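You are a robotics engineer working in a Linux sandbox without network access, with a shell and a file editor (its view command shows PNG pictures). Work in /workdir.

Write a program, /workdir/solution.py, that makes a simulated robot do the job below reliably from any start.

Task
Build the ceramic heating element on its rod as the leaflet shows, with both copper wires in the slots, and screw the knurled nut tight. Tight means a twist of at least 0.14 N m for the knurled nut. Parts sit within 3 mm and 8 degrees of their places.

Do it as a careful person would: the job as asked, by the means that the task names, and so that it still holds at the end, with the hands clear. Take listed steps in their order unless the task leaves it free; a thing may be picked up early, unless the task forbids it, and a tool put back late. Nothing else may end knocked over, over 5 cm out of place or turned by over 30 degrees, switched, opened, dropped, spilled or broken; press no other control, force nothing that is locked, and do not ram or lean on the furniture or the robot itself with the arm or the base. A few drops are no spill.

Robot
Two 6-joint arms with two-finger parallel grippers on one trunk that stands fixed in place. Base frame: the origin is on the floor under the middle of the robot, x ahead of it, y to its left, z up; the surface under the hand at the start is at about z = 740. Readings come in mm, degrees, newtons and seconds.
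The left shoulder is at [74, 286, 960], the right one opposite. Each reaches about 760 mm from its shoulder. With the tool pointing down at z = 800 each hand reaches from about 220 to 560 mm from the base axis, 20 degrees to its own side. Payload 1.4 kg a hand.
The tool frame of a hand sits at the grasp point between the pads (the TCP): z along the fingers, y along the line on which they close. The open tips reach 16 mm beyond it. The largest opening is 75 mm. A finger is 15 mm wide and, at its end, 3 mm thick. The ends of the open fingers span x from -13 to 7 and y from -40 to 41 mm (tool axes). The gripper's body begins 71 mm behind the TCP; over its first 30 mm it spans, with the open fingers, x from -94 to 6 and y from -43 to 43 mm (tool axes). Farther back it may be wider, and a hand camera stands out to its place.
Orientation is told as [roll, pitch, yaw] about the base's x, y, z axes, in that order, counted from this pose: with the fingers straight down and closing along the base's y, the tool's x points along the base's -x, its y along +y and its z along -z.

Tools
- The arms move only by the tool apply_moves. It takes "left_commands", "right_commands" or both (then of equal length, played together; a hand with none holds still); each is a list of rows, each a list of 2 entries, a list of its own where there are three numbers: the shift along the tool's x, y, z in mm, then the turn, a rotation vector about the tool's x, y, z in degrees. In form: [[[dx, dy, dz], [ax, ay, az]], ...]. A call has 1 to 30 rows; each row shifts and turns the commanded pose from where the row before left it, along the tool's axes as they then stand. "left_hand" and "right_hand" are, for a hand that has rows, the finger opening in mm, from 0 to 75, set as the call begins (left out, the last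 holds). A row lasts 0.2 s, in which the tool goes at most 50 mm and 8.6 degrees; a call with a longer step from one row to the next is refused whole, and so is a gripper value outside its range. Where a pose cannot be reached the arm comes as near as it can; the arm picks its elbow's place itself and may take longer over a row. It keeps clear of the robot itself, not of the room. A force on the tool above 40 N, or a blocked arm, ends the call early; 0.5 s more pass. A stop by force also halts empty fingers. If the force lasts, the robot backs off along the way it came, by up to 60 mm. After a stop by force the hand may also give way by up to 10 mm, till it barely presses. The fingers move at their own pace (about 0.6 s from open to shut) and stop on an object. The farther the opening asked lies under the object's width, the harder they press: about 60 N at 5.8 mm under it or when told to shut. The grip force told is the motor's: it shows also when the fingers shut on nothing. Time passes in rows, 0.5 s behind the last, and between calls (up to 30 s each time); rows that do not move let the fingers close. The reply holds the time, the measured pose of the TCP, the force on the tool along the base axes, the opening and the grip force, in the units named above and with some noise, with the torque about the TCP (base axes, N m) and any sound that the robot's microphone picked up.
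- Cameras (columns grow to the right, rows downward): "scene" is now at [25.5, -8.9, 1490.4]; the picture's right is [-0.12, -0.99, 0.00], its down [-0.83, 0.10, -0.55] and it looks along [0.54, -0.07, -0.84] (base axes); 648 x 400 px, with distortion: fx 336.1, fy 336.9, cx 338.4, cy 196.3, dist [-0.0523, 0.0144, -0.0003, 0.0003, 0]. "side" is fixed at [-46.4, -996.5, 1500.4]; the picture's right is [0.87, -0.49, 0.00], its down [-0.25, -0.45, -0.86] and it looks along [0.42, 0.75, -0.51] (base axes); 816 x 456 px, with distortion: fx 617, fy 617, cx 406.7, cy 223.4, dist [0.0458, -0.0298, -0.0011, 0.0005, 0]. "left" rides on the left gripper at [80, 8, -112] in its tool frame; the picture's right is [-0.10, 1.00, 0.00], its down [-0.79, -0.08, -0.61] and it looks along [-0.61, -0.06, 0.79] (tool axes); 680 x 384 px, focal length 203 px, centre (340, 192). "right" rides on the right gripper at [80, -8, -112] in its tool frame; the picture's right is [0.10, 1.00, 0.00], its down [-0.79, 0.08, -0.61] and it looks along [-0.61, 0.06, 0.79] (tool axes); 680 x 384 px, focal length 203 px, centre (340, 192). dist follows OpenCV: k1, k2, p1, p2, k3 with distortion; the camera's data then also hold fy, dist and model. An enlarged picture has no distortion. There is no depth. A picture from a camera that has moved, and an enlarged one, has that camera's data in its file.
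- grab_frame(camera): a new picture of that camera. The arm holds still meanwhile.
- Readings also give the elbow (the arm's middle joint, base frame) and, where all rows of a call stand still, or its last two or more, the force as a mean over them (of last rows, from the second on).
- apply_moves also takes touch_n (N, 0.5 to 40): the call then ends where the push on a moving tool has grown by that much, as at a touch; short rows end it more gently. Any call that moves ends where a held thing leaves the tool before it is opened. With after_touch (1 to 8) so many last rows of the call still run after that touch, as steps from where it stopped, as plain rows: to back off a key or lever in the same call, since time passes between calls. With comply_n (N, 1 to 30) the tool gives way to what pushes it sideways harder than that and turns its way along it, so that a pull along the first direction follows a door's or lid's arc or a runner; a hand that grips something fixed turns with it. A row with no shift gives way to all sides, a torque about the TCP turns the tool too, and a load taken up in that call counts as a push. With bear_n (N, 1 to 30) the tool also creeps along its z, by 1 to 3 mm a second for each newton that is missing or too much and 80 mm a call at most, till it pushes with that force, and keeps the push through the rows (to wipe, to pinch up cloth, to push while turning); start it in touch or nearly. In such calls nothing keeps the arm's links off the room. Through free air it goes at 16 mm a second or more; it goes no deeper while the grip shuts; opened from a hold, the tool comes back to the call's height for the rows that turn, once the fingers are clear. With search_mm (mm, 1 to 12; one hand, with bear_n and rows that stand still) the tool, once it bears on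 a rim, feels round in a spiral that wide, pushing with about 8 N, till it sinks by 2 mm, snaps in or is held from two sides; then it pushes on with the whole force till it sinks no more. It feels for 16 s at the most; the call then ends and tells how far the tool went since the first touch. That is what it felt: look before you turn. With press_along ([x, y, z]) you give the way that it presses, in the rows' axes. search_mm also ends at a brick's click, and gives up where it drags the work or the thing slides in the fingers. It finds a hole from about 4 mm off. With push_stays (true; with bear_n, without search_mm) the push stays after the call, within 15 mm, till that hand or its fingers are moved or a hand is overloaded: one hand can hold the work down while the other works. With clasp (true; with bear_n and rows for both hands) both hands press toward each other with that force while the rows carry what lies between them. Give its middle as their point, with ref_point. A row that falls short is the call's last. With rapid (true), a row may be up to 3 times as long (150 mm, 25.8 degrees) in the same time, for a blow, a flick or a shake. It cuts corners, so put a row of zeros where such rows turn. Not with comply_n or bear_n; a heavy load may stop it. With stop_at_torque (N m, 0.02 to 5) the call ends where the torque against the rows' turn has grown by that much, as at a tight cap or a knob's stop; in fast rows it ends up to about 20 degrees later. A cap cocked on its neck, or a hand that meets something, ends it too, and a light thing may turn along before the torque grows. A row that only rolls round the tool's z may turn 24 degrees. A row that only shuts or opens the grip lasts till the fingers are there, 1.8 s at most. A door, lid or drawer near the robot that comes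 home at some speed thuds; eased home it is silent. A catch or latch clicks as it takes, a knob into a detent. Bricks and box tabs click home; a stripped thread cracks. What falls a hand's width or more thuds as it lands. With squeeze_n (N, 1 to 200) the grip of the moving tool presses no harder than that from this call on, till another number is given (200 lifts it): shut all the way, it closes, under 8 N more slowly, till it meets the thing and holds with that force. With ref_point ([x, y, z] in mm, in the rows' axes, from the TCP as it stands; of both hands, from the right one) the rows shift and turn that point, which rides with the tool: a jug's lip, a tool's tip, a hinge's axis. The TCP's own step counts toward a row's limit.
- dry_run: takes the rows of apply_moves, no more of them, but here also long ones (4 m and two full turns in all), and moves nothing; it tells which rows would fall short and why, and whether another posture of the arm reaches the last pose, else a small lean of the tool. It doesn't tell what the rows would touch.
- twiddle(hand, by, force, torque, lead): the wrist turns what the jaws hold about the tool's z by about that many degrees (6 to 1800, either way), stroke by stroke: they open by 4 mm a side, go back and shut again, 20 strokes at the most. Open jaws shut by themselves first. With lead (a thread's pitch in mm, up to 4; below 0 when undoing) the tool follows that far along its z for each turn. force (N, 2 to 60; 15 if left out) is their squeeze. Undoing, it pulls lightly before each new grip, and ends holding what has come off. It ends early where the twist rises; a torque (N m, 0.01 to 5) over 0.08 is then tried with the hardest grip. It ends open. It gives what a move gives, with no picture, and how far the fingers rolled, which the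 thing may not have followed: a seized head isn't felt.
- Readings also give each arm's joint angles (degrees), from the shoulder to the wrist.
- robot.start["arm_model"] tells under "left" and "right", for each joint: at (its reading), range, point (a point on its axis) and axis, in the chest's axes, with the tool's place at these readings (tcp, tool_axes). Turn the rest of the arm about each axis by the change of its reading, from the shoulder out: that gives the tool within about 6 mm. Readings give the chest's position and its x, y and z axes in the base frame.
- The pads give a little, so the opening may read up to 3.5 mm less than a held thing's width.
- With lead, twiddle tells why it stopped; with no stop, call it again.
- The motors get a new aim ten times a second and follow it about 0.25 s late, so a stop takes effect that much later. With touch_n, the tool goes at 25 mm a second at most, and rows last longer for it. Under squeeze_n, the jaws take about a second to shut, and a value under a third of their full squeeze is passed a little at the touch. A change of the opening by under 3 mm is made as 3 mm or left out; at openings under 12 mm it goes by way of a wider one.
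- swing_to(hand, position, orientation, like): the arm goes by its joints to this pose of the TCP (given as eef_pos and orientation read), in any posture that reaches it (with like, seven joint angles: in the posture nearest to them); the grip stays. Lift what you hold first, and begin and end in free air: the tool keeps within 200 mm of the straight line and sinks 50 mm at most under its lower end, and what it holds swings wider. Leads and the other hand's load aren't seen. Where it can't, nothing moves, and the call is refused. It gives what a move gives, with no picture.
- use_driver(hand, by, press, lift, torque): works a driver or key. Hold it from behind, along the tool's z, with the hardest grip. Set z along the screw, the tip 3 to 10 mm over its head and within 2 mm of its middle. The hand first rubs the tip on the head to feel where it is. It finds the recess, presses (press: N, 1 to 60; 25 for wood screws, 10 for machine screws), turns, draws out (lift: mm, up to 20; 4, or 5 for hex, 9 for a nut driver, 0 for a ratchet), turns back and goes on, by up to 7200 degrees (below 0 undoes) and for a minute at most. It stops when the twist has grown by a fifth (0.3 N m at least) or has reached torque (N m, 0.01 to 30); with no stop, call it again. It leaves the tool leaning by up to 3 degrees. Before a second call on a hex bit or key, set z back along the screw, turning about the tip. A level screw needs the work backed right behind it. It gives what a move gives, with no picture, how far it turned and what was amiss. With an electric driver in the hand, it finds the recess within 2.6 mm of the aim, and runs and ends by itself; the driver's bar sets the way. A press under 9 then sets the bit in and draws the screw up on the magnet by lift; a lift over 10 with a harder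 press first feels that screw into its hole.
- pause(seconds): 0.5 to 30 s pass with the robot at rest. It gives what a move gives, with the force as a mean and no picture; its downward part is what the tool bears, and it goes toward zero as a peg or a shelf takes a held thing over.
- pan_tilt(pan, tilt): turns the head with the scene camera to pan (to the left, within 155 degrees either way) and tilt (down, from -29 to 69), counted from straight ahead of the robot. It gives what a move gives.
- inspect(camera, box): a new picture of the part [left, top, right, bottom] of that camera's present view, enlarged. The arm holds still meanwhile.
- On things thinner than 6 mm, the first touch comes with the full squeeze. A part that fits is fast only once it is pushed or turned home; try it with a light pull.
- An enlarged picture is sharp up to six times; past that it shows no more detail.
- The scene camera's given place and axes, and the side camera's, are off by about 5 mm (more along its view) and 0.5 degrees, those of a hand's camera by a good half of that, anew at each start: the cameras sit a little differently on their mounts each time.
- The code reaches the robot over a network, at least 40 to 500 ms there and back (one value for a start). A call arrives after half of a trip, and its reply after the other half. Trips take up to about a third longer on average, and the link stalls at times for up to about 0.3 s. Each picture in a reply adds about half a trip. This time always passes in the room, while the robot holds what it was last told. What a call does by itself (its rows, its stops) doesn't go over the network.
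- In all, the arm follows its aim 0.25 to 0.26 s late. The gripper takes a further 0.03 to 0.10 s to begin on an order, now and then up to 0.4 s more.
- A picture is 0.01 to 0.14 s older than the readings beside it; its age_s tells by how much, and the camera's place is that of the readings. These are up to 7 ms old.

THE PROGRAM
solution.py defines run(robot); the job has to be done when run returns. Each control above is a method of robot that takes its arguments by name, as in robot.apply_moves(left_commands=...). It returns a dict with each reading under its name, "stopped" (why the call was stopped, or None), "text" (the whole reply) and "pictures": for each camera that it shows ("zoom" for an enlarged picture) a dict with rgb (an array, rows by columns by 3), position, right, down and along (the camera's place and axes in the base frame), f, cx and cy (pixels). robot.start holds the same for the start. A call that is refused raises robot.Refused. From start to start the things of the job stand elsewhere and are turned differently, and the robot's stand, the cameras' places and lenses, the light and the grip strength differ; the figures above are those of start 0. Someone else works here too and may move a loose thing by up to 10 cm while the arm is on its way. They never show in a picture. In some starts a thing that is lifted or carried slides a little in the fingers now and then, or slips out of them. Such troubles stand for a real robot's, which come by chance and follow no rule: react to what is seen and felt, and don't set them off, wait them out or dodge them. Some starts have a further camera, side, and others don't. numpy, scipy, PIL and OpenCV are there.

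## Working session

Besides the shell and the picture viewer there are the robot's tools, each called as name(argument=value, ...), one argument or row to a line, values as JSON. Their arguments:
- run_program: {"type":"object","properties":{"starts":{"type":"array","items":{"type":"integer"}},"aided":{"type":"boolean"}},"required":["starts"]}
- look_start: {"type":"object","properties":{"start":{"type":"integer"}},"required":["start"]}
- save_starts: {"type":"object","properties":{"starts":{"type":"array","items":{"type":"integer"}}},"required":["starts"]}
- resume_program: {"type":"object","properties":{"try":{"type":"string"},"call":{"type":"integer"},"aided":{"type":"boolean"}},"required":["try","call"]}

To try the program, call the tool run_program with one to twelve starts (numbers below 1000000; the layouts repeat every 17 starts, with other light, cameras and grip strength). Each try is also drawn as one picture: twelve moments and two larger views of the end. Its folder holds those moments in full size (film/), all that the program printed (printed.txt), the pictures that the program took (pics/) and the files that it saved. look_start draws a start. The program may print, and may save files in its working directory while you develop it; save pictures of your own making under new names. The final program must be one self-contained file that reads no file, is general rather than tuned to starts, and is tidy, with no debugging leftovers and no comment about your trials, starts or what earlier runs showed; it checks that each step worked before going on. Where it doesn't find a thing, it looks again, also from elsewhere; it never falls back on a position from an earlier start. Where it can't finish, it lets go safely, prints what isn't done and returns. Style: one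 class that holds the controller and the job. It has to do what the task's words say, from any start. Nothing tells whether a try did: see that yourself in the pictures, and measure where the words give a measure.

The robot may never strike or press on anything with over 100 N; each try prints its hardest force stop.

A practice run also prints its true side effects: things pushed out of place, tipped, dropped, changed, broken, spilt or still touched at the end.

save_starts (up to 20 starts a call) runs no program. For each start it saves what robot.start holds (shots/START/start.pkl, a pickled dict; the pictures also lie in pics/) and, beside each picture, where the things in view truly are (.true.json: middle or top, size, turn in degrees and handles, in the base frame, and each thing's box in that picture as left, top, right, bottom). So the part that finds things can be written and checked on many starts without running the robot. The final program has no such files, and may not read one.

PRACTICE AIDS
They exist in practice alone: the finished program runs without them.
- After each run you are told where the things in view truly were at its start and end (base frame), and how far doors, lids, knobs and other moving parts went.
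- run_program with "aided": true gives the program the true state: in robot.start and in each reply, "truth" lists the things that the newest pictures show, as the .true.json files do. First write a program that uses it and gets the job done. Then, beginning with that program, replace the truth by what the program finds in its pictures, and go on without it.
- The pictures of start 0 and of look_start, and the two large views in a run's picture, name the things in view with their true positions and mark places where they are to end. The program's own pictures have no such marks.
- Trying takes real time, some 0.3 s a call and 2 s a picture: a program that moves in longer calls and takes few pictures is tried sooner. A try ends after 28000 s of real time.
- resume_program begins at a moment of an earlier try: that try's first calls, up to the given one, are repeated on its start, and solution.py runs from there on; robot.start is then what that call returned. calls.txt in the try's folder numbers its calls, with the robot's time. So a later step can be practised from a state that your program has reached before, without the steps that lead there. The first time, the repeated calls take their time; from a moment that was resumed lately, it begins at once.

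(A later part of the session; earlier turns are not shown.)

View /workdir/pics/m1.png

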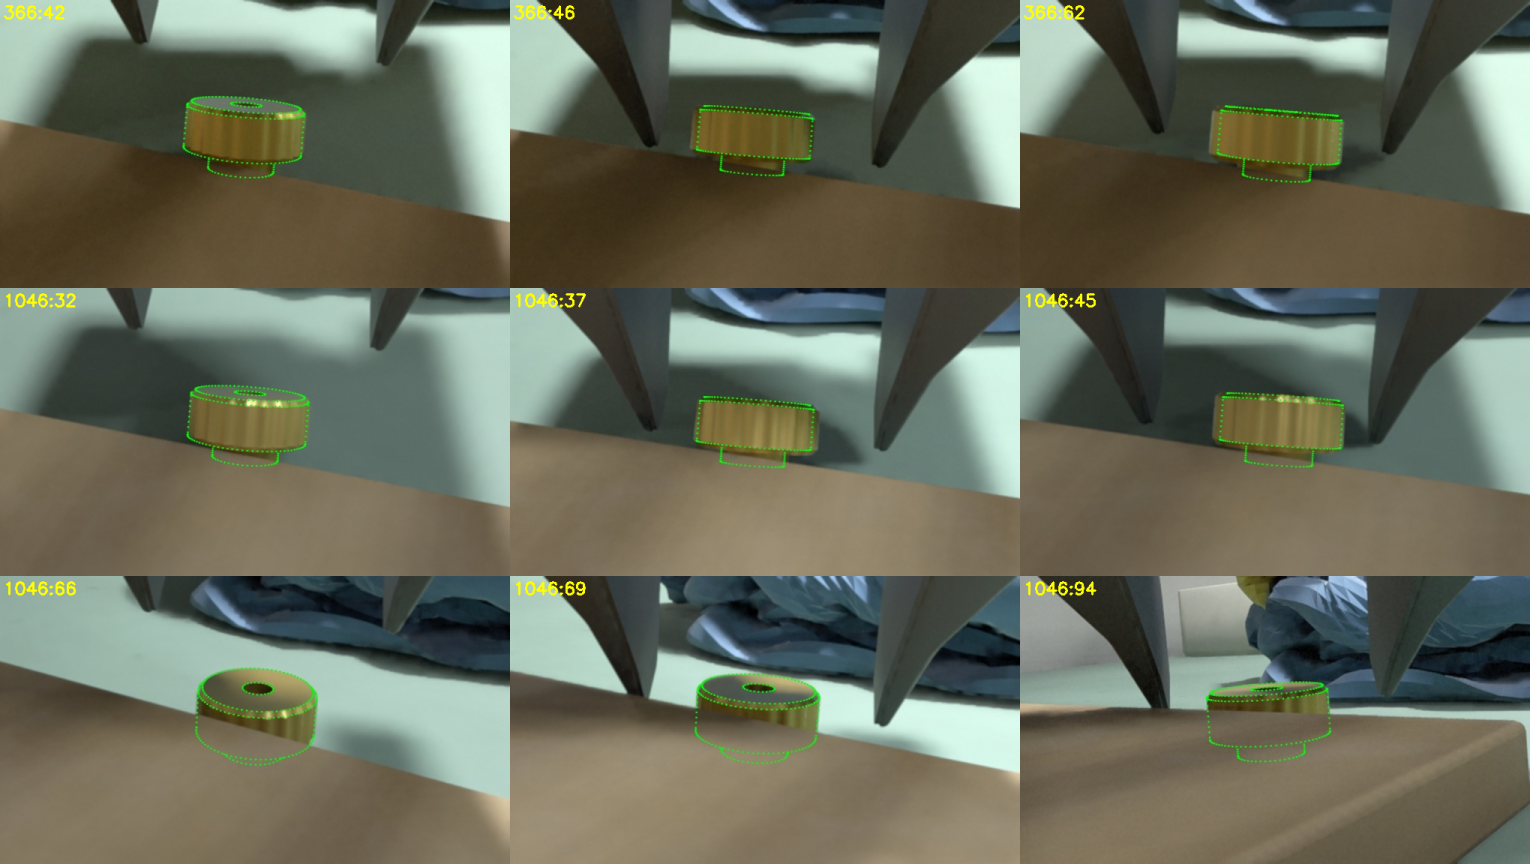

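```bash
cd /workdir && ls dev/p*.py && wc -l dev/p*.py && cmp solution.py bak/final_c.py && echo same && grep -n "def track" -A45 dev/p*.py | head -120
```

```text
dev/p1_geom.py
dev/p2_arm.py
dev/p3_vision.py
dev/p4_control.py
dev/p5_survey.py
dev/p6_stack.py
dev/p7_nut.py
dev/p9_run.py
   87 dev/p1_geom.py
   76 dev/p2_arm.py
  518 dev/p3_vision.py
  248 dev/p4_control.py
  150 dev/p5_survey.py
  375 dev/p6_stack.py
  138 dev/p7_nut.py
   10 dev/p9_run.py
 1602 total
same
dev/p3_vision.py:322:def track(view, model, expected, reach, doubt, unsure):
dev/p3_vision.py-323-    """Fit of the model near its expected pose. If that is poor, or if `unsure`, try other tilts and distances too."""
dev/p3_vision.py-324-    fit = locate_near(view, model, [expected], reach, doubt)
dev/p3_vision.py-325-    if fit.score > SEEN + 0.08 and not unsure:
dev/p3_vision.py-326-        return fit
dev/p3_vision.py-327-    tilted = [expected @ frame(axes=turn(polar(2 * doubt[1], phi, 0))) for phi in np.radians(range(0, 360, 60))]
dev/p3_vision.py-328-    wider = locate(view, model, [expected, *tilted], reach, doubt[:2], 8)
dev/p3_vision.py-329-    return wider if wider.score > fit.score + 0.1 * (fit.score > SEEN) else fit
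dev/p3_vision.py-330-
dev/p3_vision.py-331-
dev/p3_vision.py-332-def agreement(view, kind, fit):
dev/p3_vision.py-333-    """How well the picture's edges run along all of a part's outline, from 0 to 1.
dev/p3_vision.py-334-
dev/p3_vision.py-335-    Each direction counts alike, and inner edges as much as outer ones: a straight line or a plain ring will not do.
dev/p3_vision.py-336-    """
dev/p3_vision.py-337-    points, pixels, normals = outline(view, kind.model, fit.pose)
dev/p3_vision.py-338-    field = edge_field(view, 1)[tuple(np.round(pixels).astype(int).T[::-1])][:, :2]
dev/p3_vision.py-339-    inner = length(place(inverse(fit.pose), points)[:, :2]) < 0.85 * kind.radius
dev/p3_vision.py-340-    groups = np.maximum(0, np.vstack([doubled(normals).T, -doubled(normals).T])) ** 2
dev/p3_vision.py-341-    groups = np.vstack([groups * inner, groups * ~inner])
dev/p3_vision.py-342-    sizes = groups.sum(1) + 0.1
dev/p3_vision.py-343-    matches = groups @ (field * doubled(normals)).sum(1) / sizes
dev/p3_vision.py-344-    return np.average(np.sqrt(np.maximum(0, matches)), weights=0.08 + sizes / (sizes + 3)) ** 2
dev/p3_vision.py-345-
dev/p3_vision.py-346-
dev/p3_vision.py-347-def evidence(view, kind, fit):
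dev/p3_vision.py-348-    """How much of the picture's edges a fit explains. One that turns the slots out of sight has less to show."""
dev/p3_vision.py-349-    cell = 1.5 * view.f / length(fit.pose[:3, 3] - view.eye)
dev/p3_vision.py-350-    cells = np.unique(np.round(outline(view, kind.model, fit.pose)[1] / cell), axis=0)
dev/p3_vision.py-351-    return (fit.score + agreement(view, kind, fit) - 0.4) * len(cells)
dev/p3_vision.py-352-
dev/p3_vision.py-353-
dev/p3_vision.py-354-def outdo(view, kind, fit, doubt):
dev/p3_vision.py-355-    """The best of a fit and its look-alikes: the part with its slots elsewhere, or upside down."""
dev/p3_vision.py-356-    if kind.slots:
dev/p3_vision.py-357-        spun = [refine(view, kind.model, fit.pose @ spin(by), doubt, (4, 3, 2, 2)) for by in range(15, 180, 15)]
dev/p3_vision.py-358-        return max(fit, *spun, key=partial(evidence, view, kind))
dev/p3_vision.py-359-    if kind.flips:
dev/p3_vision.py-360-        return fit
dev/p3_vision.py-361-    overturned = locate(view, kind.model, [fit.pose @ overturn(kind)], 5, doubt)
dev/p3_vision.py-362-    return max(fit, overturned, key=lambda rival: rival.score + 3 * agreement(view, kind, rival))
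dev/p3_vision.py-363-
dev/p3_vision.py-364-
dev/p3_vision.py-365-def keep_turn(kind, pose, earlier):
dev/p3_vision.py-366-    """Of the turns about its axis in which a part looks the same, the nearest to the one it had."""
dev/p3_vision.py-367-    if kind.slots:
```

```bash
cd /workdir && cat dev/lib.py && cat dev/ed.py && cat dev/t77.py && cat mk.sh && cat final.py
```

```text
import sys; sys.path.insert(0,'/workdir/dev'); sys.path.insert(0,'/workdir')
from logs import *; from mos import mosaic
import glob as _g
exec(compile(''.join(open(_f).read() for _f in sorted(_g.glob('/workdir/dev/p[0-9]_*.py'))),'/workdir/solution.py','exec'))
np.set_printoptions(precision=2,suppress=True,linewidth=220)
def overlay(view, *mp):
    im = (255 * (view.rgb[..., ::-1] / view.rgb.max()) ** .7).astype(np.uint8).copy()
    for m, pose in mp:
        for q in outline(view, m, pose)[1]: cv2.circle(im, tuple(np.round(q * 16).astype(int)), 10, (0, 255, 0), -1, cv2.LINE_AA, 4)
    return im[::-1, ::-1].copy() if view.axes[1, 2] > 0 else im
def tool_at(L,i,h):
    r=[e[2] for e in L[:i+1] if h+'_eef_pos' in e[2]][-1]
    return frame(r[h+'_eef_pos'],Rotation.from_euler('xyz',r[h+'_orientation'],degrees=True).as_matrix()@np.diag([-1,1,-1.]))
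def true_at(L,i,name):
    for e in L[i::-1]:
        T=[t for t in e[2].get('truth',[]) if t['name']==name]
        if T: return T
def replay(L):
    """commanded poses after each call"""
    s=L[0][2]; chest=frame(s['chest position'],np.array(s['chest axes']).T)
    arms={h:arm_of(s['arm_model'][h],chest) for h in ('left','right')}
    aim={h:tool_at(L,0,h) for h in arms}; out=[]
    for i,e in enumerate(L):
        rows={}
        for h in arms:
            if e[0]=='apply_moves' and h+'_commands' in e[1]:
                rows[h]=[]
                for d,w in e[1][h+'_commands']: aim[h]=aim[h]@frame(d,turn(w)); rows[h].append(aim[h])
                if e[2]['stopped']: aim[h]=tool_at(L,i,h)
        out.append(rows)
    return arms,out
def edit(p,*pairs):
    s=open(p).read()
    for a,b in pairs:
        assert s.count(a)==1,(p,a,s.count(a))
        s=s.replace(a,b)
    open(p,'w').write(s)
import t74,lib
orig=t74.sweep
from t74 import *
def new(v,kind,g,s):
    lib.sweep=orig
    if s['held']: return locate(v,kind.model,[g],8,(5,4,.1 if kind is WASHER else 3))
    reach,d={30:(30,(20,5)),24:(24,(20,5)),12:(12,(5,3))}.get(s['reach'],(8,(5,2,1.2)))
    return track(v,kind.model,g,reach,d,reach==30)
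def old(v,kind,g,s):
    lib.sweep=sweep2; return base(v,kind,g,s)
V.clear(); V.update(new=new)
if __name__=='__main__':
    S=dataset(); t74.S=S=S+S
    with Pool(2) as P: R=P.map(one,range(len(S)),20)
    report(R)
cat dev/p[0-9]_*.py dev/spy.py "$@" > solution.py
import glob,re
s=''.join(open(f).read() for f in sorted(glob.glob('/workdir/dev/p[0-9]_*.py')))
s=re.sub(r'\n    def note_(fit|seat|rod|sight)\(self, \*a\): pass\n','',s)
s=re.sub(r' +self\.note_(fit|seat|rod|sight)\(.*\)\n','',s)
open('/workdir/solution.py','w').write(s)
compile(s,'solution.py','exec')
for i,l in enumerate(s.split('\n')):
    if len(l)>120: print('LONG',i+1,l[:60])
print(len(s.split('\n')),'lines')
```

```bash
cd /workdir && cat dev/p1_geom.py dev/p2_arm.py dev/p3_vision.py | head -c 29000
```

```text
"""Builds a ceramic heating element: stacks its parts on the rod and screws the knurled nut tight.

The scene camera finds the parts. The hands' cameras fit the parts' known shapes to the edges in enlarged
pictures, so that grasping and threading go by what is seen, not by the arms' readings.
Lengths are in mm and angles in degrees; poses are 4 x 4 matrices in the base frame.
"""

from functools import partial
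from itertools import product
from types import SimpleNamespace as Record

import cv2
import numpy as np
from scipy.spatial.transform import Rotation

UP = np.array([0.0, 0.0, 1.0])


# ---------------------------------------------------------------- poses

def turn(degrees):
    """Rotation matrix of a rotation vector in degrees."""
    return cv2.Rodrigues(np.radians(np.asarray(degrees, float)))[0]


def turn_of(matrix):
    """Rotation vector in degrees of a rotation matrix."""
    return Rotation.from_matrix(matrix[:3, :3]).as_rotvec(degrees=True)


def frame(origin=(0, 0, 0), axes=None):
    """4 x 4 pose from a place and a rotation matrix."""
    pose = np.eye(4)
    pose[:3, 3] = origin
    if axes is not None:
        pose[:3, :3] = axes
    return pose


def spin(degrees):
    return frame(axes=turn([0, 0, degrees]))


def inverse(pose):
    return frame(-pose[:3, :3].T @ pose[:3, 3], pose[:3, :3].T)


def place(pose, points):
    return np.asarray(points, float) @ pose[:3, :3].T + pose[:3, 3]


def nudged(pose, shift=(0, 0, 0), degrees=(0, 0, 0)):
    """The pose shifted, and turned about its own origin, along the base axes."""
    return frame(pose[:3, 3] + shift, turn(degrees) @ pose[:3, :3])


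def difference(pose, other):
    """Shift and turn (base axes) that lead from `other` to `pose`."""
    return np.r_[pose[:3, 3] - other[:3, 3], turn_of(pose[:3, :3] @ other[:3, :3].T)]


def length(vector):
    return np.linalg.norm(vector, axis=-1)


def unit(vector):
    return vector / np.maximum(length(vector), 1e-9)[..., None]


def angle(a, b):
    return np.degrees(np.arccos(np.clip(unit(a) @ unit(b), -1, 1)))


def swing(a, b):
    """Shortest rotation that takes direction a to direction b."""
    axis = np.cross(a, b)
    if length(axis) < 1e-9:
        axis = np.cross(a, [0.6, 0.8, 0.0])
    return turn(unit(axis) * angle(a, b))


def heading(vector):
    return np.degrees(np.arctan2(vector[1], vector[0]))


def wrapped(degrees, period=360.0):
    return (degrees + period / 2) % period - period / 2


def tool_axes(yaw, lean):
    """Axes of a tool that points down, leaned forward along the heading `yaw`."""
    return turn([0, 0, yaw]) @ turn([0, -lean, 0]) @ np.diag([-1.0, 1.0, -1.0])


def route(corners, pace):
    """Poses along straight lines through `corners`, at most `pace` mm and 8 degrees apart."""
    poses = []
    for start, end in zip(corners, corners[1:]):
        way = difference(end, start)
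        count = int(max(length(way[:3]) / pace, length(way[3:]) / 8)) + 1
        poses += [nudged(start, way[:3] * i / count, way[3:] * i / count) for i in range(1, count + 1)]
    return poses


# ---------------------------------------------------------------- arms

SPARE_REACH = 8.0


def arm_of(model, chest):
    """Kinematic data, in the base frame, of the joints that can move."""
    limits = np.array(model["range"], float)
    used = limits[:, 1] > limits[:, 0]
    axes = Rotation.from_matrix(np.array(model["tool_axes"]).T).as_matrix()
    return Record(used=used, limits=limits[used], rest=np.array(model["at"])[used],
                  points=place(chest, model["point"])[used],
                  axes=unit(np.array(model["axis"])[used] @ chest[:3, :3].T),
                  tool=chest @ frame(model["tcp"], axes), offset=np.zeros(3), squint=np.zeros(3))


def chain(arm, joints):
    """Tool poses, joint axes and joint points for rows of joint angles."""
    joints = np.atleast_2d(joints)
    link = np.tile(np.eye(4), (len(joints), 1, 1))
    axes, points = [], []
    for axis, point, moved in zip(arm.axes, arm.points, np.radians(joints - arm.rest).T):
        axes.append(link[:, :3, :3] @ axis)
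        points.append(link[:, :3, :3] @ point + link[:, :3, 3])
        step = np.tile(np.eye(4), (len(joints), 1, 1))
        step[:, :3, :3] = Rotation.from_rotvec(moved[:, None] * axis).as_matrix()
        step[:, :3, 3] = point - step[:, :3, :3] @ point
        link = link @ step
    return link @ arm.tool, np.stack(axes, 1), np.stack(points, 1)


def solve(arm, poses):
    """Joint angles for each pose, and the room that the arm has there.

    That is the least of the joints' degrees from their limits and the mm that it can stretch with some to spare.
    """
    poses = np.reshape(poses, (-1, 4, 4))
    wrist = poses[:, :3, 3] - 150 * poses[:, :3, 2] - arm.points[0]
    joints = np.tile([0.0, 25.0, 100.0, 20.0, 90.0, 0.0], (len(poses), 1))
    joints[:, 0] = np.degrees(np.arctan2(wrist[:, 1], wrist[:, 0]))
    for _ in range(20):
        tool, axes, points = chain(arm, joints)
        twist = Rotation.from_matrix(poses[:, :3, :3] @ tool[:, :3, :3].transpose(0, 2, 1))
        error = np.hstack([poses[:, :3, 3] - tool[:, :3, 3], 200 * twist.as_rotvec()])
        if length(error).max() < 0.01:
            break
        slopes = np.dstack([np.cross(axes, tool[:, None, :3, 3] - points), 200 * axes])
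        normal = slopes @ slopes.transpose(0, 2, 1) + 20 * np.eye(6)
        step = np.degrees(np.linalg.solve(normal, slopes @ error[..., None])[..., 0])
        joints += step / np.maximum(1, np.abs(step).max(1, keepdims=True) / 25)
        joints = np.clip(joints, *arm.limits.T)
    stretch = length(np.diff(arm.points[1:4], axis=0)).sum() - length(points[:, 3] - points[:, 1])
    room = np.c_[joints - arm.limits[:, 0], arm.limits[:, 1] - joints, stretch - SPARE_REACH].min(1)
    return joints, np.where(length(error) < 0.5, room, -99)


def strain(room):
    """The cost of a pose in which the arm has this much room."""
    return np.maximum(0, 25 - room) ** 2 / 90


# ---------------------------------------------------------------- shapes

SLOT_HALF_ANGLE = np.radians(15.0)
SLOT_FLOOR = 10.3
ROD_LENGTH = 136.0
ROD_RADIUS = 2.9
WIRE_OFFSET = 13.78
WIRE_RADIUS = 1.56
WIRE_DROP = 33.8
THREAD_LENGTH = 21.8
HEAD_HEIGHT = 162.0
POST_HEIGHT = 9.0
BOARD = np.array([270.0, 130.0, 12.0])
# The table, the board, the head's holder and its base: half length, half width, and height above the board.
SLABS = np.array([(np.inf, np.inf, -BOARD[2]), (*BOARD[:2], 0), (33, 33, 12), (24.5, 24.5, HEAD_HEIGHT - ROD_LENGTH)])
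TABLE_HEIGHT = 740.0


def solid(profile, rims=None, slots=False, windows=False, at=(0, 0, 0)):
    """A turned body. `profile` holds (radius, z) from top to bottom; `rims` are its sharp edges.

    A body without any only hides what lies behind it.
    """
    return Record(profile=np.array(profile, float), slots=slots, windows=windows,
                  rims=range(len(profile)) if rims is None else rims, at=np.array(at, float))


def kind_of(name, height, radius, colour, body, flips=True, waist=0.0):
    """A kind of part. One that `flips` may go on the rod with either face up; it is held at its `waist`."""
    return Record(name=name, height=height, radius=radius, tint=np.array(colour), model=[body], slots=body.slots,
                  flips=flips, waist=waist)


SPACER = kind_of("cold spacer", 22, 18.0, (0.0, 0.02),
                 solid([(3.6, 11), (18, 11), (18, -11), (3.6, -11)], slots=True), waist=4.0)
BOBBIN = kind_of("wound bobbin", 28, 18.0, (0.08, 0.23),
                 solid([(3.6, 14), (18, 14), (18, -14), (3.6, -14)], slots=True, windows=True))
DISC = kind_of("end disc", 12, 18.0, (0.48, 0.3),
               solid([(3.5, 5.95), (13.95, 5.95), (17.8, 1.9), (17.8, -5.95), (3.5, -5.95)]), False, -2.0)
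WASHER = kind_of("thick washer", 4, 11.0, (0.0, 0.0),
                 solid([(4.3, 2), (10.7, 2), (11, 1.7), (11, -1.7), (10.7, -2), (4.3, -2)], range(4)))
NUT = kind_of("knurled nut", 14, 13.0, (0.19, 0.74),
              solid([(3.3, 6.95), (11.75, 6.95), (12.6, 6.05), (12.6, -2.75), (11.75, -3.2), (7, -3.2), (7, -6.85),
                     (3.3, -6.85)], (0, 1, 2, 3, 5, 6, 7)), False, 1.7)
COVERED_DISC = DISC.model + [solid([(0, 10.3), (12, 10.3), (12, 5.9), (0, 5.9)], ())]
ORDER = [SPACER, BOBBIN, BOBBIN, BOBBIN, DISC, WASHER, NUT]
KINDS = [SPACER, BOBBIN, DISC, WASHER, NUT]
FLIP = frame(axes=turn([180, 0, 0]))


def overturn(kind):
    """The move that turns a part upside down about its waist."""
    return frame(2 * kind.waist * UP) @ FLIP


def extent(kind, pose):
    """How far a part in this pose reaches sideways, and up or down, from its middle."""
    cosine = min(1.0, abs(pose[2, 2]))
    sine, half = np.sqrt(1 - cosine ** 2), kind.height / 2
    return np.hypot(kind.radius, half * sine), half * cosine + kind.radius * sine


def levelled(kind, pose):
    """The pose with the part's upper face counted as its top, and made level if it nearly is."""
    if kind.flips and pose[2, 2] < 0:
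        pose = pose @ FLIP
    if abs(pose[2, 2]) < np.cos(np.radians(13)):
        return pose
    return frame(pose[:3, 3], swing(pose[:3, 2], UP * np.sign(pose[2, 2])) @ pose[:3, :3])


def head_model(bare):
    """The top `bare` mm of the rod and its wires. The origin is the rod's tip, the wires lie on x."""
    levels = [0, -1.65, -min(THREAD_LENGTH, bare - 0.1), -bare]
    rod = solid([(0, 0), *zip([2.0] + [ROD_RADIUS] * 3, levels), (0, -bare)],
                (1, 3) if bare > THREAD_LENGTH + 2 else (1,))
    if bare < WIRE_DROP + 10:
        return [rod]
    wire = [(0, -WIRE_DROP), (0.7, -WIRE_DROP), (WIRE_RADIUS, -WIRE_DROP - 1.7), (WIRE_RADIUS, -bare), (0, -bare)]
    return [rod] + [solid(wire, (1,), at=(side * WIRE_OFFSET, 0, 0)) for side in (1, -1)]


def bare_rod(stacked):
    """How much of the rod stands free above the first so many parts."""
    return ROD_LENGTH - sum(kind.height for kind in ORDER[:stacked])


def stack_model(stacked):
    """The free end of the rod, and below it the topmost wide part."""
    count = min(stacked, ORDER.index(WASHER))
    top = ORDER[count - 1]
    bodies = COVERED_DISC if count < stacked else top.model if count else []
    middle = -UP * (bare_rod(count) + top.height / 2)
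    return head_model(bare_rod(stacked)) + [solid(body.profile, body.rims, body.slots, at=middle) for body in bodies]


def inside(body, points):
    local = points - body.at
    radius, z = np.hypot(local[..., 0], local[..., 1]), local[..., 2]
    wall = body.profile[1:-1][::-1]
    outer = np.interp(z, wall[:, 1] + np.arange(len(wall)) * 1e-6, wall[:, 0])
    hit = (z > wall[0, 1] + 0.05) & (z < wall[-1, 1] - 0.05)
    hit &= (radius < outer - 0.05) & (radius > body.profile[:, 0].min() + 0.05)
    if body.slots:
        beside = np.abs(local[..., 1]) > np.abs(local[..., 0]) * np.tan(SLOT_HALF_ANGLE) + 0.05
        hit &= (radius < SLOT_FLOOR - 0.05) | beside
    return hit


def polar(radius, phi, z):
    return np.array([radius * np.cos(phi), radius * np.sin(phi), z])


def segment(start, end, count):
    """Points and tangents along a straight edge."""
    share = (np.arange(count)[:, None] + 0.5) / count
    return np.hstack([start + (end - start) * share, np.tile(unit(end - start), (count, 1))])


def arc(radius, z, first, last, count):
    """Points and tangents along a level arc."""
    phi = first + (last - first) * (np.arange(count) + 0.5) / count
    return np.c_[radius * np.cos(phi), radius * np.sin(phi), np.full(count, z), -np.sin(phi), np.cos(phi), 0 * phi]


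def fixed_edges(body):
    """The sharp edges of a body."""
    found, half = [], SLOT_HALF_ANGLE
    for radius, z in body.profile[list(body.rims)]:
        if not (body.slots and radius > SLOT_FLOOR):
            found.append(arc(radius, z, 0, 2 * np.pi, max(24, int(6.3 * radius))))
            continue
        for middle in (0, np.pi):
            found.append(arc(radius, z, middle + half, middle + np.pi - half, 45))
            found.append(arc(SLOT_FLOOR, z, middle - half, middle + half, 5))
            found += [segment(polar(SLOT_FLOOR, phi, z), polar(radius, phi, z), 7)
                      for phi in (middle - half, middle + half)]
    radius, top, bottom = body.profile[:, 0].max(), body.profile[0, 1], body.profile[-1, 1]
    if body.slots:
        found += [segment(polar(radius, phi, top), polar(radius, phi, bottom), int(top - bottom))
                  for phi in (-half, half, np.pi - half, np.pi + half)]
    if body.windows:
        for middle in np.radians([45, 90, 135, 225, 270, 315]):
            found += [segment(polar(radius, phi, 11.8), polar(radius, phi, -11.8), 10)
                      for phi in (middle - 0.12, middle + 0.12)]
            found += [arc(radius, z, middle - 0.08, middle + 0.08, 2) for z in (11.8, -11.8)]
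    return np.vstack(found)


def fingertips(gap):
    """The outline of the open fingers' ends as their own camera sees it, in the tool's frame."""
    body = solid([(0, 0)] * 4)
    corners = np.array([(-4, 0, 15.4), (5, -0.15, 14.6), (5, 2.7, 16), (5, 6, -2)]) + [0, gap / 2, 0]
    body.sharp = np.vstack([segment(start * [1, side, 1], end * [1, side, 1], 12)
                            for side in (1, -1) for start, end in zip(corners, corners[1:])])
    return [body]


def edges(body, eye):
    """Sharp edges and silhouettes of a body as seen from `eye`: rows of point and tangent."""
    if not hasattr(body, "sharp"):
        body.sharp = fixed_edges(body)
    found, eye = [body.sharp], eye - body.at
    for (r1, z1), (r2, z2) in zip(body.profile[1:-2], body.profile[2:-1]):
        if z1 - z2 < 1.2:
            continue
        cosine = (r1 + (r2 - r1) * (eye[2] - z1) / (z2 - z1)) / length(eye[:2])
        for side in (1, -1) if abs(cosine) < 0.98 else ():
            phi = np.arctan2(eye[1], eye[0]) + side * np.arccos(cosine)
            if not (body.slots and abs(np.sin(phi)) < np.sin(SLOT_HALF_ANGLE)):
                found.append(segment(polar(r1, phi, z1), polar(r2, phi, z2), int(np.clip(z1 - z2, 8, 70))))
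    return np.vstack(found) + np.r_[body.at, 0, 0, 0]


# ---------------------------------------------------------------- fitting shapes to pictures

RAY_STEPS = np.array([0.3, 0.7, 1.3, 2, 3, 4.5, 6, 8, 10, 13, 16, 20, 24, 28, 33, 39, 46])
FAINT_EDGE = 0.04
SEEN = 0.42
SURE = 0.66


def view_of(picture):
    left, _, right = np.linalg.svd(np.array([picture["right"], picture["down"], picture["along"]], float))
    rgb = picture["rgb"].astype(np.float32)
    return Record(eye=np.array(picture["position"], float), axes=left @ right, f=picture["f"],
                  centre=np.array([picture["cx"], picture["cy"]]) - 0.5, size=np.array(rgb.shape[1::-1]),
                  rgb=cv2.GaussianBlur(rgb, (0, 0), 0.8), fields={}, screens=[])


def project(view, points):
    local = (points - view.eye) @ view.axes.T
    return view.centre + view.f * local[..., :2] / local[..., 2:]


def ray(view, pixels):
    plane = (np.asarray(pixels, float) - view.centre) / view.f
    return unit(plane @ view.axes[:2] + view.axes[2])


def outline(view, model, pose):
    """The model's edge points that the view shows: their places, pixels and picture normals."""
    eye = place(inverse(pose), view.eye)
    found = np.vstack([edges(body, eye) for body in model if len(body.rims)])
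    sight = found[:, None, :3] + unit(eye - found[:, :3])[:, None] * RAY_STEPS[:, None]
    hidden = np.any([inside(body, sight).any(1) for body in model], 0)
    for test, where in view.screens:
        hidden |= test(place(inverse(where) @ pose, sight)).any(1)
    points = place(pose, found[:, :3])
    pixels = project(view, points)
    along = unit(project(view, points + 0.05 * found[:, 3:] @ pose[:3, :3].T) - pixels)
    shown = ~hidden & np.all((pixels > 3) & (pixels < view.size - 4), 1)
    return points[shown], pixels[shown], along[shown, ::-1] * [-1, 1]


def nearest_edges(view, pixels, normals, reach):
    """Distance along each normal to the likeliest edge within `reach` pixels, and its weight."""
    steps = np.arange(-reach - 1, reach + 1.01, 0.5)
    colours = 0
    for aside in (-2, 0, 2):
        spots = pixels[:, None] + steps[:, None] * normals[:, None] + aside * normals[:, None, ::-1] * [1, -1]
        colours = colours + cv2.remap(view.rgb, spots.astype(np.float32), None, cv2.INTER_LINEAR,
                                      borderMode=cv2.BORDER_REPLICATE) / 3
    slope = length(colours[:, 2:] - colours[:, :-2]) / (colours.mean((1, 2))[:, None] + 10)
    steps, middle = steps[2:-2], slope[:, 1:-1]
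    merit = (middle >= slope[:, :-2]) & (middle > slope[:, 2:])
    merit = merit * np.sqrt(middle) * np.exp(-(steps / reach) ** 2)
    best, row = merit.argmax(1), np.arange(len(pixels))
    before, peak, after = slope[row, best], slope[row, best + 1], slope[row, best + 2]
    distance = steps[best] + 0.25 * (before - after) / np.minimum(before - 2 * peak + after, -1e-9)
    found = merit.max(1) > 0
    return np.where(found, distance, 0), found * peak ** 2 / (peak ** 2 + FAINT_EDGE ** 2)


def refine(view, model, pose, doubt, reaches=(8, 5, 3, 2, 2, 2)):
    """Fit the pose to the edges in the view.

    `doubt` tells how far it may be off: in mm, in degrees and, where that differs, in mm of depth.
    """
    spring, expected = np.diag(10 / np.repeat(doubt[:2], 3) ** 2), pose
    sight = unit(pose[:3, 3] - view.eye)
    spring[:3, :3] += np.outer(sight, sight) * (10 / doubt[2 % len(doubt)] ** 2 - spring[0, 0])
    for reach in reaches:
        points, pixels, normals = outline(view, model, pose)
        if len(points) < 20:
            return Record(pose=pose, score=0.0)
        local = (points - view.eye) @ view.axes.T
        depth = local[:, 2:]
        pull = np.hstack([normals, -(normals * local[:, :2]).sum(1, keepdims=True) / depth])
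        pull = pull * view.f / depth @ view.axes
        slopes = np.hstack([pull, np.radians(np.cross(points - pose[:3, 3], pull))])
        distance, weight = nearest_edges(view, pixels, normals, reach)
        step, back = np.zeros(6), spring @ difference(expected, pose)
        for slack in reach * np.array([0.8, 0.8, 0.5, 0.5, 0.5, 0.5]):
            trust = weight / (1 + ((distance - slopes @ step) / slack) ** 2) ** 2
            step = np.linalg.solve(slopes.T * trust @ slopes + spring, slopes.T @ (trust * distance) + back)
        pose = nudged(pose, step[:3], step[3:])
    return Record(pose=pose, score=float(np.mean(weight * np.exp(-(distance - slopes @ step) ** 2))))


def edge_field(view, shrink):
    """Strength and doubled direction of the picture's edges, at a reduced size."""
    if shrink not in view.fields:
        level = np.log(view.rgb + 10)
        gx, gy = cv2.Sobel(level, -1, 1, 0) / 8, cv2.Sobel(level, -1, 0, 1) / 8
        xx, yy, xy = (gx * gx).sum(2), (gy * gy).sum(2), (gx * gy).sum(2)
        field = np.dstack([xx - yy, 2 * xy]) / (xx + yy + FAINT_EDGE ** 2)[..., None]
        view.fields[shrink] = cv2.GaussianBlur(field, (0, 0), 0.8 * shrink)[::shrink, ::shrink]
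    return view.fields[shrink]


def doubled(normals):
    """Directions at twice the angle, so that opposite ones become the same."""
    return np.c_[normals[:, 0] ** 2 - normals[:, 1] ** 2, 2 * normals[:, 0] * normals[:, 1]]


def sweep(view, model, pose, reach, shrink=2):
    """Slide the model's outline up to `reach` mm across the picture, to where it lies on edges.

    Its rarer directions weigh more, or a flat outline would take to any straight edge.
    """
    _, pixels, normals = outline(view, model, pose)
    if len(pixels) < 20:
        return Record(pose=pose, score=0.0)
    margin = int(reach * view.f / length(pose[:3, 3] - view.eye) / shrink) + 1
    cells = np.round(pixels / shrink).astype(int)
    low, high = cells.min(0), cells.max(0) + 1
    field = np.pad(edge_field(view, shrink), ((margin, margin), (margin, margin), (0, 0)))
    pattern = np.zeros((*(high - low)[::-1], field.shape[2]), np.float32)
    layers = np.c_[doubled(normals), np.ones(len(cells))][:, :field.shape[2]]
    weights = 1 - doubled(normals) @ doubled(normals).mean(0)
    np.add.at(pattern, tuple((cells - low).T[::-1]), layers * weights[:, None] / weights.sum())
    window = field[low[1]:high[1] + 2 * margin, low[0]:high[0] + 2 * margin]
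    _, score, _, at = cv2.minMaxLoc(cv2.matchTemplate(window, pattern, cv2.TM_CCORR))
    aim = ray(view, project(view, pose[:3, 3]) + (np.array(at) - margin) * shrink)
    about_eye = frame(view.eye, swing(pose[:3, 3] - view.eye, aim)) @ frame(-view.eye)
    return Record(pose=about_eye @ pose, score=score)


def score_of(fit):
    return fit.score


def locate(view, model, guesses, reach, doubt, tries=3, merit=score_of):
    """Best fit of the model within `reach` mm of any of the guessed poses."""
    swept = []
    for guess in guesses:
        sight = guess[:3, 3] - view.eye
        count = min(5, int(min(reach, 2 * doubt[2 % len(doubt)]) / length(sight) / 0.04 + 0.5))
        swept += [sweep(view, model, nudged(guess, sight * 0.04 * k), reach) for k in range(-count, count + 1)]
    swept.sort(key=lambda fit: -fit.score)
    return max((refine(view, model, fit.pose, doubt) for fit in swept[:tries]), key=merit)


def locate_near(view, model, guesses, reach, doubt, tries=3):
    """Like `locate`, but a faint match near a guess gets its chance against a bold one farther off."""
    return max((locate(view, model, guesses, reach * share, doubt, tries) for share in (0.35, 1)), key=score_of)


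def track(view, model, expected, reach, doubt, unsure):
    """Fit of the model near its expected pose. If that is poor, or if `unsure`, try other tilts and distances too."""
    fit = locate_near(view, model, [expected], reach, doubt)
    if fit.score > SEEN + 0.08 and not unsure:
        return fit
    tilted = [expected @ frame(axes=turn(polar(2 * doubt[1], phi, 0))) for phi in np.radians(range(0, 360, 60))]
    wider = locate(view, model, [expected, *tilted], reach, doubt[:2], 8)
    return wider if wider.score > fit.score + 0.1 * (fit.score > SEEN) else fit


def agreement(view, kind, fit):
    """How well the picture's edges run along all of a part's outline, from 0 to 1.

    Each direction counts alike, and inner edges as much as outer ones: a straight line or a plain ring will not do.
    """
    points, pixels, normals = outline(view, kind.model, fit.pose)
    field = edge_field(view, 1)[tuple(np.round(pixels).astype(int).T[::-1])][:, :2]
    inner = length(place(inverse(fit.pose), points)[:, :2]) < 0.85 * kind.radius
    groups = np.maximum(0, np.vstack([doubled(normals).T, -doubled(normals).T])) ** 2
    groups = np.vstack([groups * inner, groups * ~inner])
    sizes = groups.sum(1) + 0.1
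    matches = groups @ (field * doubled(normals)).sum(1) / sizes
    return np.average(np.sqrt(np.maximum(0, matches)), weights=0.08 + sizes / (sizes + 3)) ** 2


def evidence(view, kind, fit):
    """How much of the picture's edges a fit explains. One that turns the slots out of sight has less to show."""
    cell = 1.5 * view.f / length(fit.pose[:3, 3] - view.eye)
    cells = np.unique(np.round(outline(view, kind.model, fit.pose)[1] / cell), axis=0)
    return (fit.score + agreement(view, kind, fit) - 0.4) * len(cells)


def outdo(view, kind, fit, doubt):
    """The best of a fit and its look-alikes: the part with its slots elsewhere, or upside down."""
    if kind.slots:
        spun = [refine(view, kind.model, fit.pose @ spin(by), doubt, (4, 3, 2, 2)) for by in range(15, 180, 15)]
        return max(fit, *spun, key=partial(evidence, view, kind))
    if kind.flips:
        return fit
    overturned = locate(view, kind.model, [fit.pose @ overturn(kind)], 5, doubt)
    return max(fit, overturned, key=lambda rival: rival.score + 3 * agreement(view, kind, rival))


def keep_turn(kind, pose, earlier):
    """Of the turns about its axis in which a part looks the same, the nearest to the one it had."""
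    if kind.slots:
        return pose if pose[:3, 0] @ earlier[:3, 0] > 0 else pose @ spin(180)
    return frame(pose[:3, 3], swing(earlier[:3, 2], pose[:3, 2]) @ earlier[:3, :3])


# ---------------------------------------------------------------- searching the table

WOOD = np.array([0.19, 0.3])
GLARE = 235
MAP_CELL = 2.0
MAP = np.mgrid[220:820:MAP_CELL, -560:560:MAP_CELL, 0:1][..., 0].transpose(1, 2, 0)


def tint(rgb):
    """A colour without its brightness: the log ratios of red to green and of green to blue."""
    level = np.log(rgb + 6.0)
    return level[..., :2] - level[..., 1:]


def shows(view, point, margin):
    """Whether the view shows the point with `margin` mm to spare all round."""
    depth, pixel = (point - view.eye) @ view.axes[2], project(view, point)
    return depth > 0 and min(*pixel, *(view.size - pixel)) > margin * view.f / depth


def colours_at(view, points):
    pixels = project(view, points).astype(np.float32)
    return cv2.remap(view.rgb, pixels, None, cv2.INTER_LINEAR, borderMode=cv2.BORDER_REPLICATE)


def off_tint(kind, rgb):
    """How far colours are from a part's, from 0 to 1. What is overexposed may be paler than the part."""
    palest = kind.tint * np.where(rgb.max(-1, keepdims=True) > GLARE, 0.6, 1)
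    return np.interp(length(tint(rgb) - np.clip(tint(rgb), palest, kind.tint)), [0.12, 0.3], [0, 1])


def cut_out(view, kind):
    """The view with a third layer in its edge fields, which keeps a swept outline on the part's colour."""
    astray = cv2.erode(cv2.blur(off_tint(kind, view.rgb).astype(np.float32), (3, 3)), np.ones((7, 7)))
    fields = {shrink: np.dstack([edge_field(view, shrink), -astray[::shrink, ::shrink]]) for shrink in (1, 2)}
    return Record(**{**vars(view), "fields": fields})


def stain(view, kind, pose):
    """The share of a part in this pose that the view shows in another colour than the part's."""
    rings = np.array([arc(radius - 1.8, z - 1.2 * np.sign(z), 0, 2 * np.pi, 100)[:, :3]
                      for radius, z in kind.model[0].profile if radius > 10])
    return off_tint(kind, cv2.blur(colours_at(view, place(pose, rings)), (5, 1))).mean()


def has_tint(view, kind, spot, reach):
    """Whether a patch of the part's colour lies within `reach` mm of `spot`."""
    steps = np.linspace(-reach, reach, 25)
    patch = spot + steps[:, None, None] * view.axes[0] + steps[:, None] * view.axes[1]
    return np.sum(off_tint(kind, colours_at(view, patch)) < 0.06) > 20


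def find_board(view):
    """Best fit of the board's top, with x along its length and y away from the robot.

    In light and in shade, the wood is redder than the table all along its edge.
    """
    places = MAP + UP * (TABLE_HEIGHT + BOARD[2])
    redness = tint(colours_at(view, places))[..., 0]
    cells = MAP_CELL * np.mgrid[-160:161, -160:161].transpose(1, 2, 0)

    def fit_at(yaw):
        axes = turn([0, 0, yaw])
        depth = (BOARD[:2] - np.abs(cells @ axes[:2, :2])).min(-1)
        band = depth * np.exp(-(depth / 9) ** 2)
        band /= np.where(band > 0, band[band > 0].sum(), -band[band < 0].sum())
        _, contrast, _, at = cv2.minMaxLoc(cv2.filter2D(redness, -1, band))
        return Record(pose=frame(places[at[::-1]], axes), score=contrast)

    rough = max(map(fit_at, range(-180, 0, 3)), key=score_of)
    return max(map(fit_at, heading(rough.pose[:3, 0]) + np.linspace(-2, 2, 9)), key=score_of)


def balanced(view, head):
    """The view without the colour cast that it shows on the board."""
    wood = place(head, [(x, y, -HEAD_HEIGHT) for x in range(-260, 261, 10) for y in range(-120, 121, 10)])
    wood = [spot for spot in wood if shows(view, spot, 0)]
    if len(wood) > 30:
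        red, yellow = np.median(tint(colours_at(view, np.array([wood]))), (0, 1)) - WOOD
        view.rgb *= np.exp([-red, 0, yellow])
    return view


def peaks(view, places, strength, least):
    """The places in view where `strength` has a peak, the strongest first."""
    found = (strength > least) & (strength == cv2.dilate(strength, np.ones((17, 17))))
    return [spot for spot in places[found][np.argsort(-strength[found])] if shows(view, spot, 0)]


def changed_spots(view, earlier):
    """Places that an earlier view showed otherwise."""
    places = MAP + UP * (TABLE_HEIGHT + 20)
    change = np.log(colours_at(view, places) + 15) - np.log(colours_at(earlier, places) + 15)
    change = length(cv2.GaussianBlur(change, (0, 0), 1) - cv2.GaussianBlur(change, (0, 0), 15))
    return peaks(view, places, cv2.GaussianBlur(change, (0, 0), 3), 0.07)


def round_spots(view):
    """Places where edges close round something of a part's size."""
    places = MAP + UP * (TABLE_HEIGHT + 25)
    gx, gy = np.gradient(np.log(colours_at(view, places) + 10), axis=(0, 1))
    field = ((gx + 1j * gy) ** 2).sum(2) / ((gx * gx + gy * gy).sum(2) + FAINT_EDGE ** 2)
    x, y = MAP_CELL * np.mgrid[-16:17, -16:17]
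    phi, roundness = np.arctan2(y, x), 0
    for radius in (11, 13, 16, 19, 22):
        sectors = []
        for middle in np.radians(np.arange(0, 360, 60)):
            weight = np.e
```

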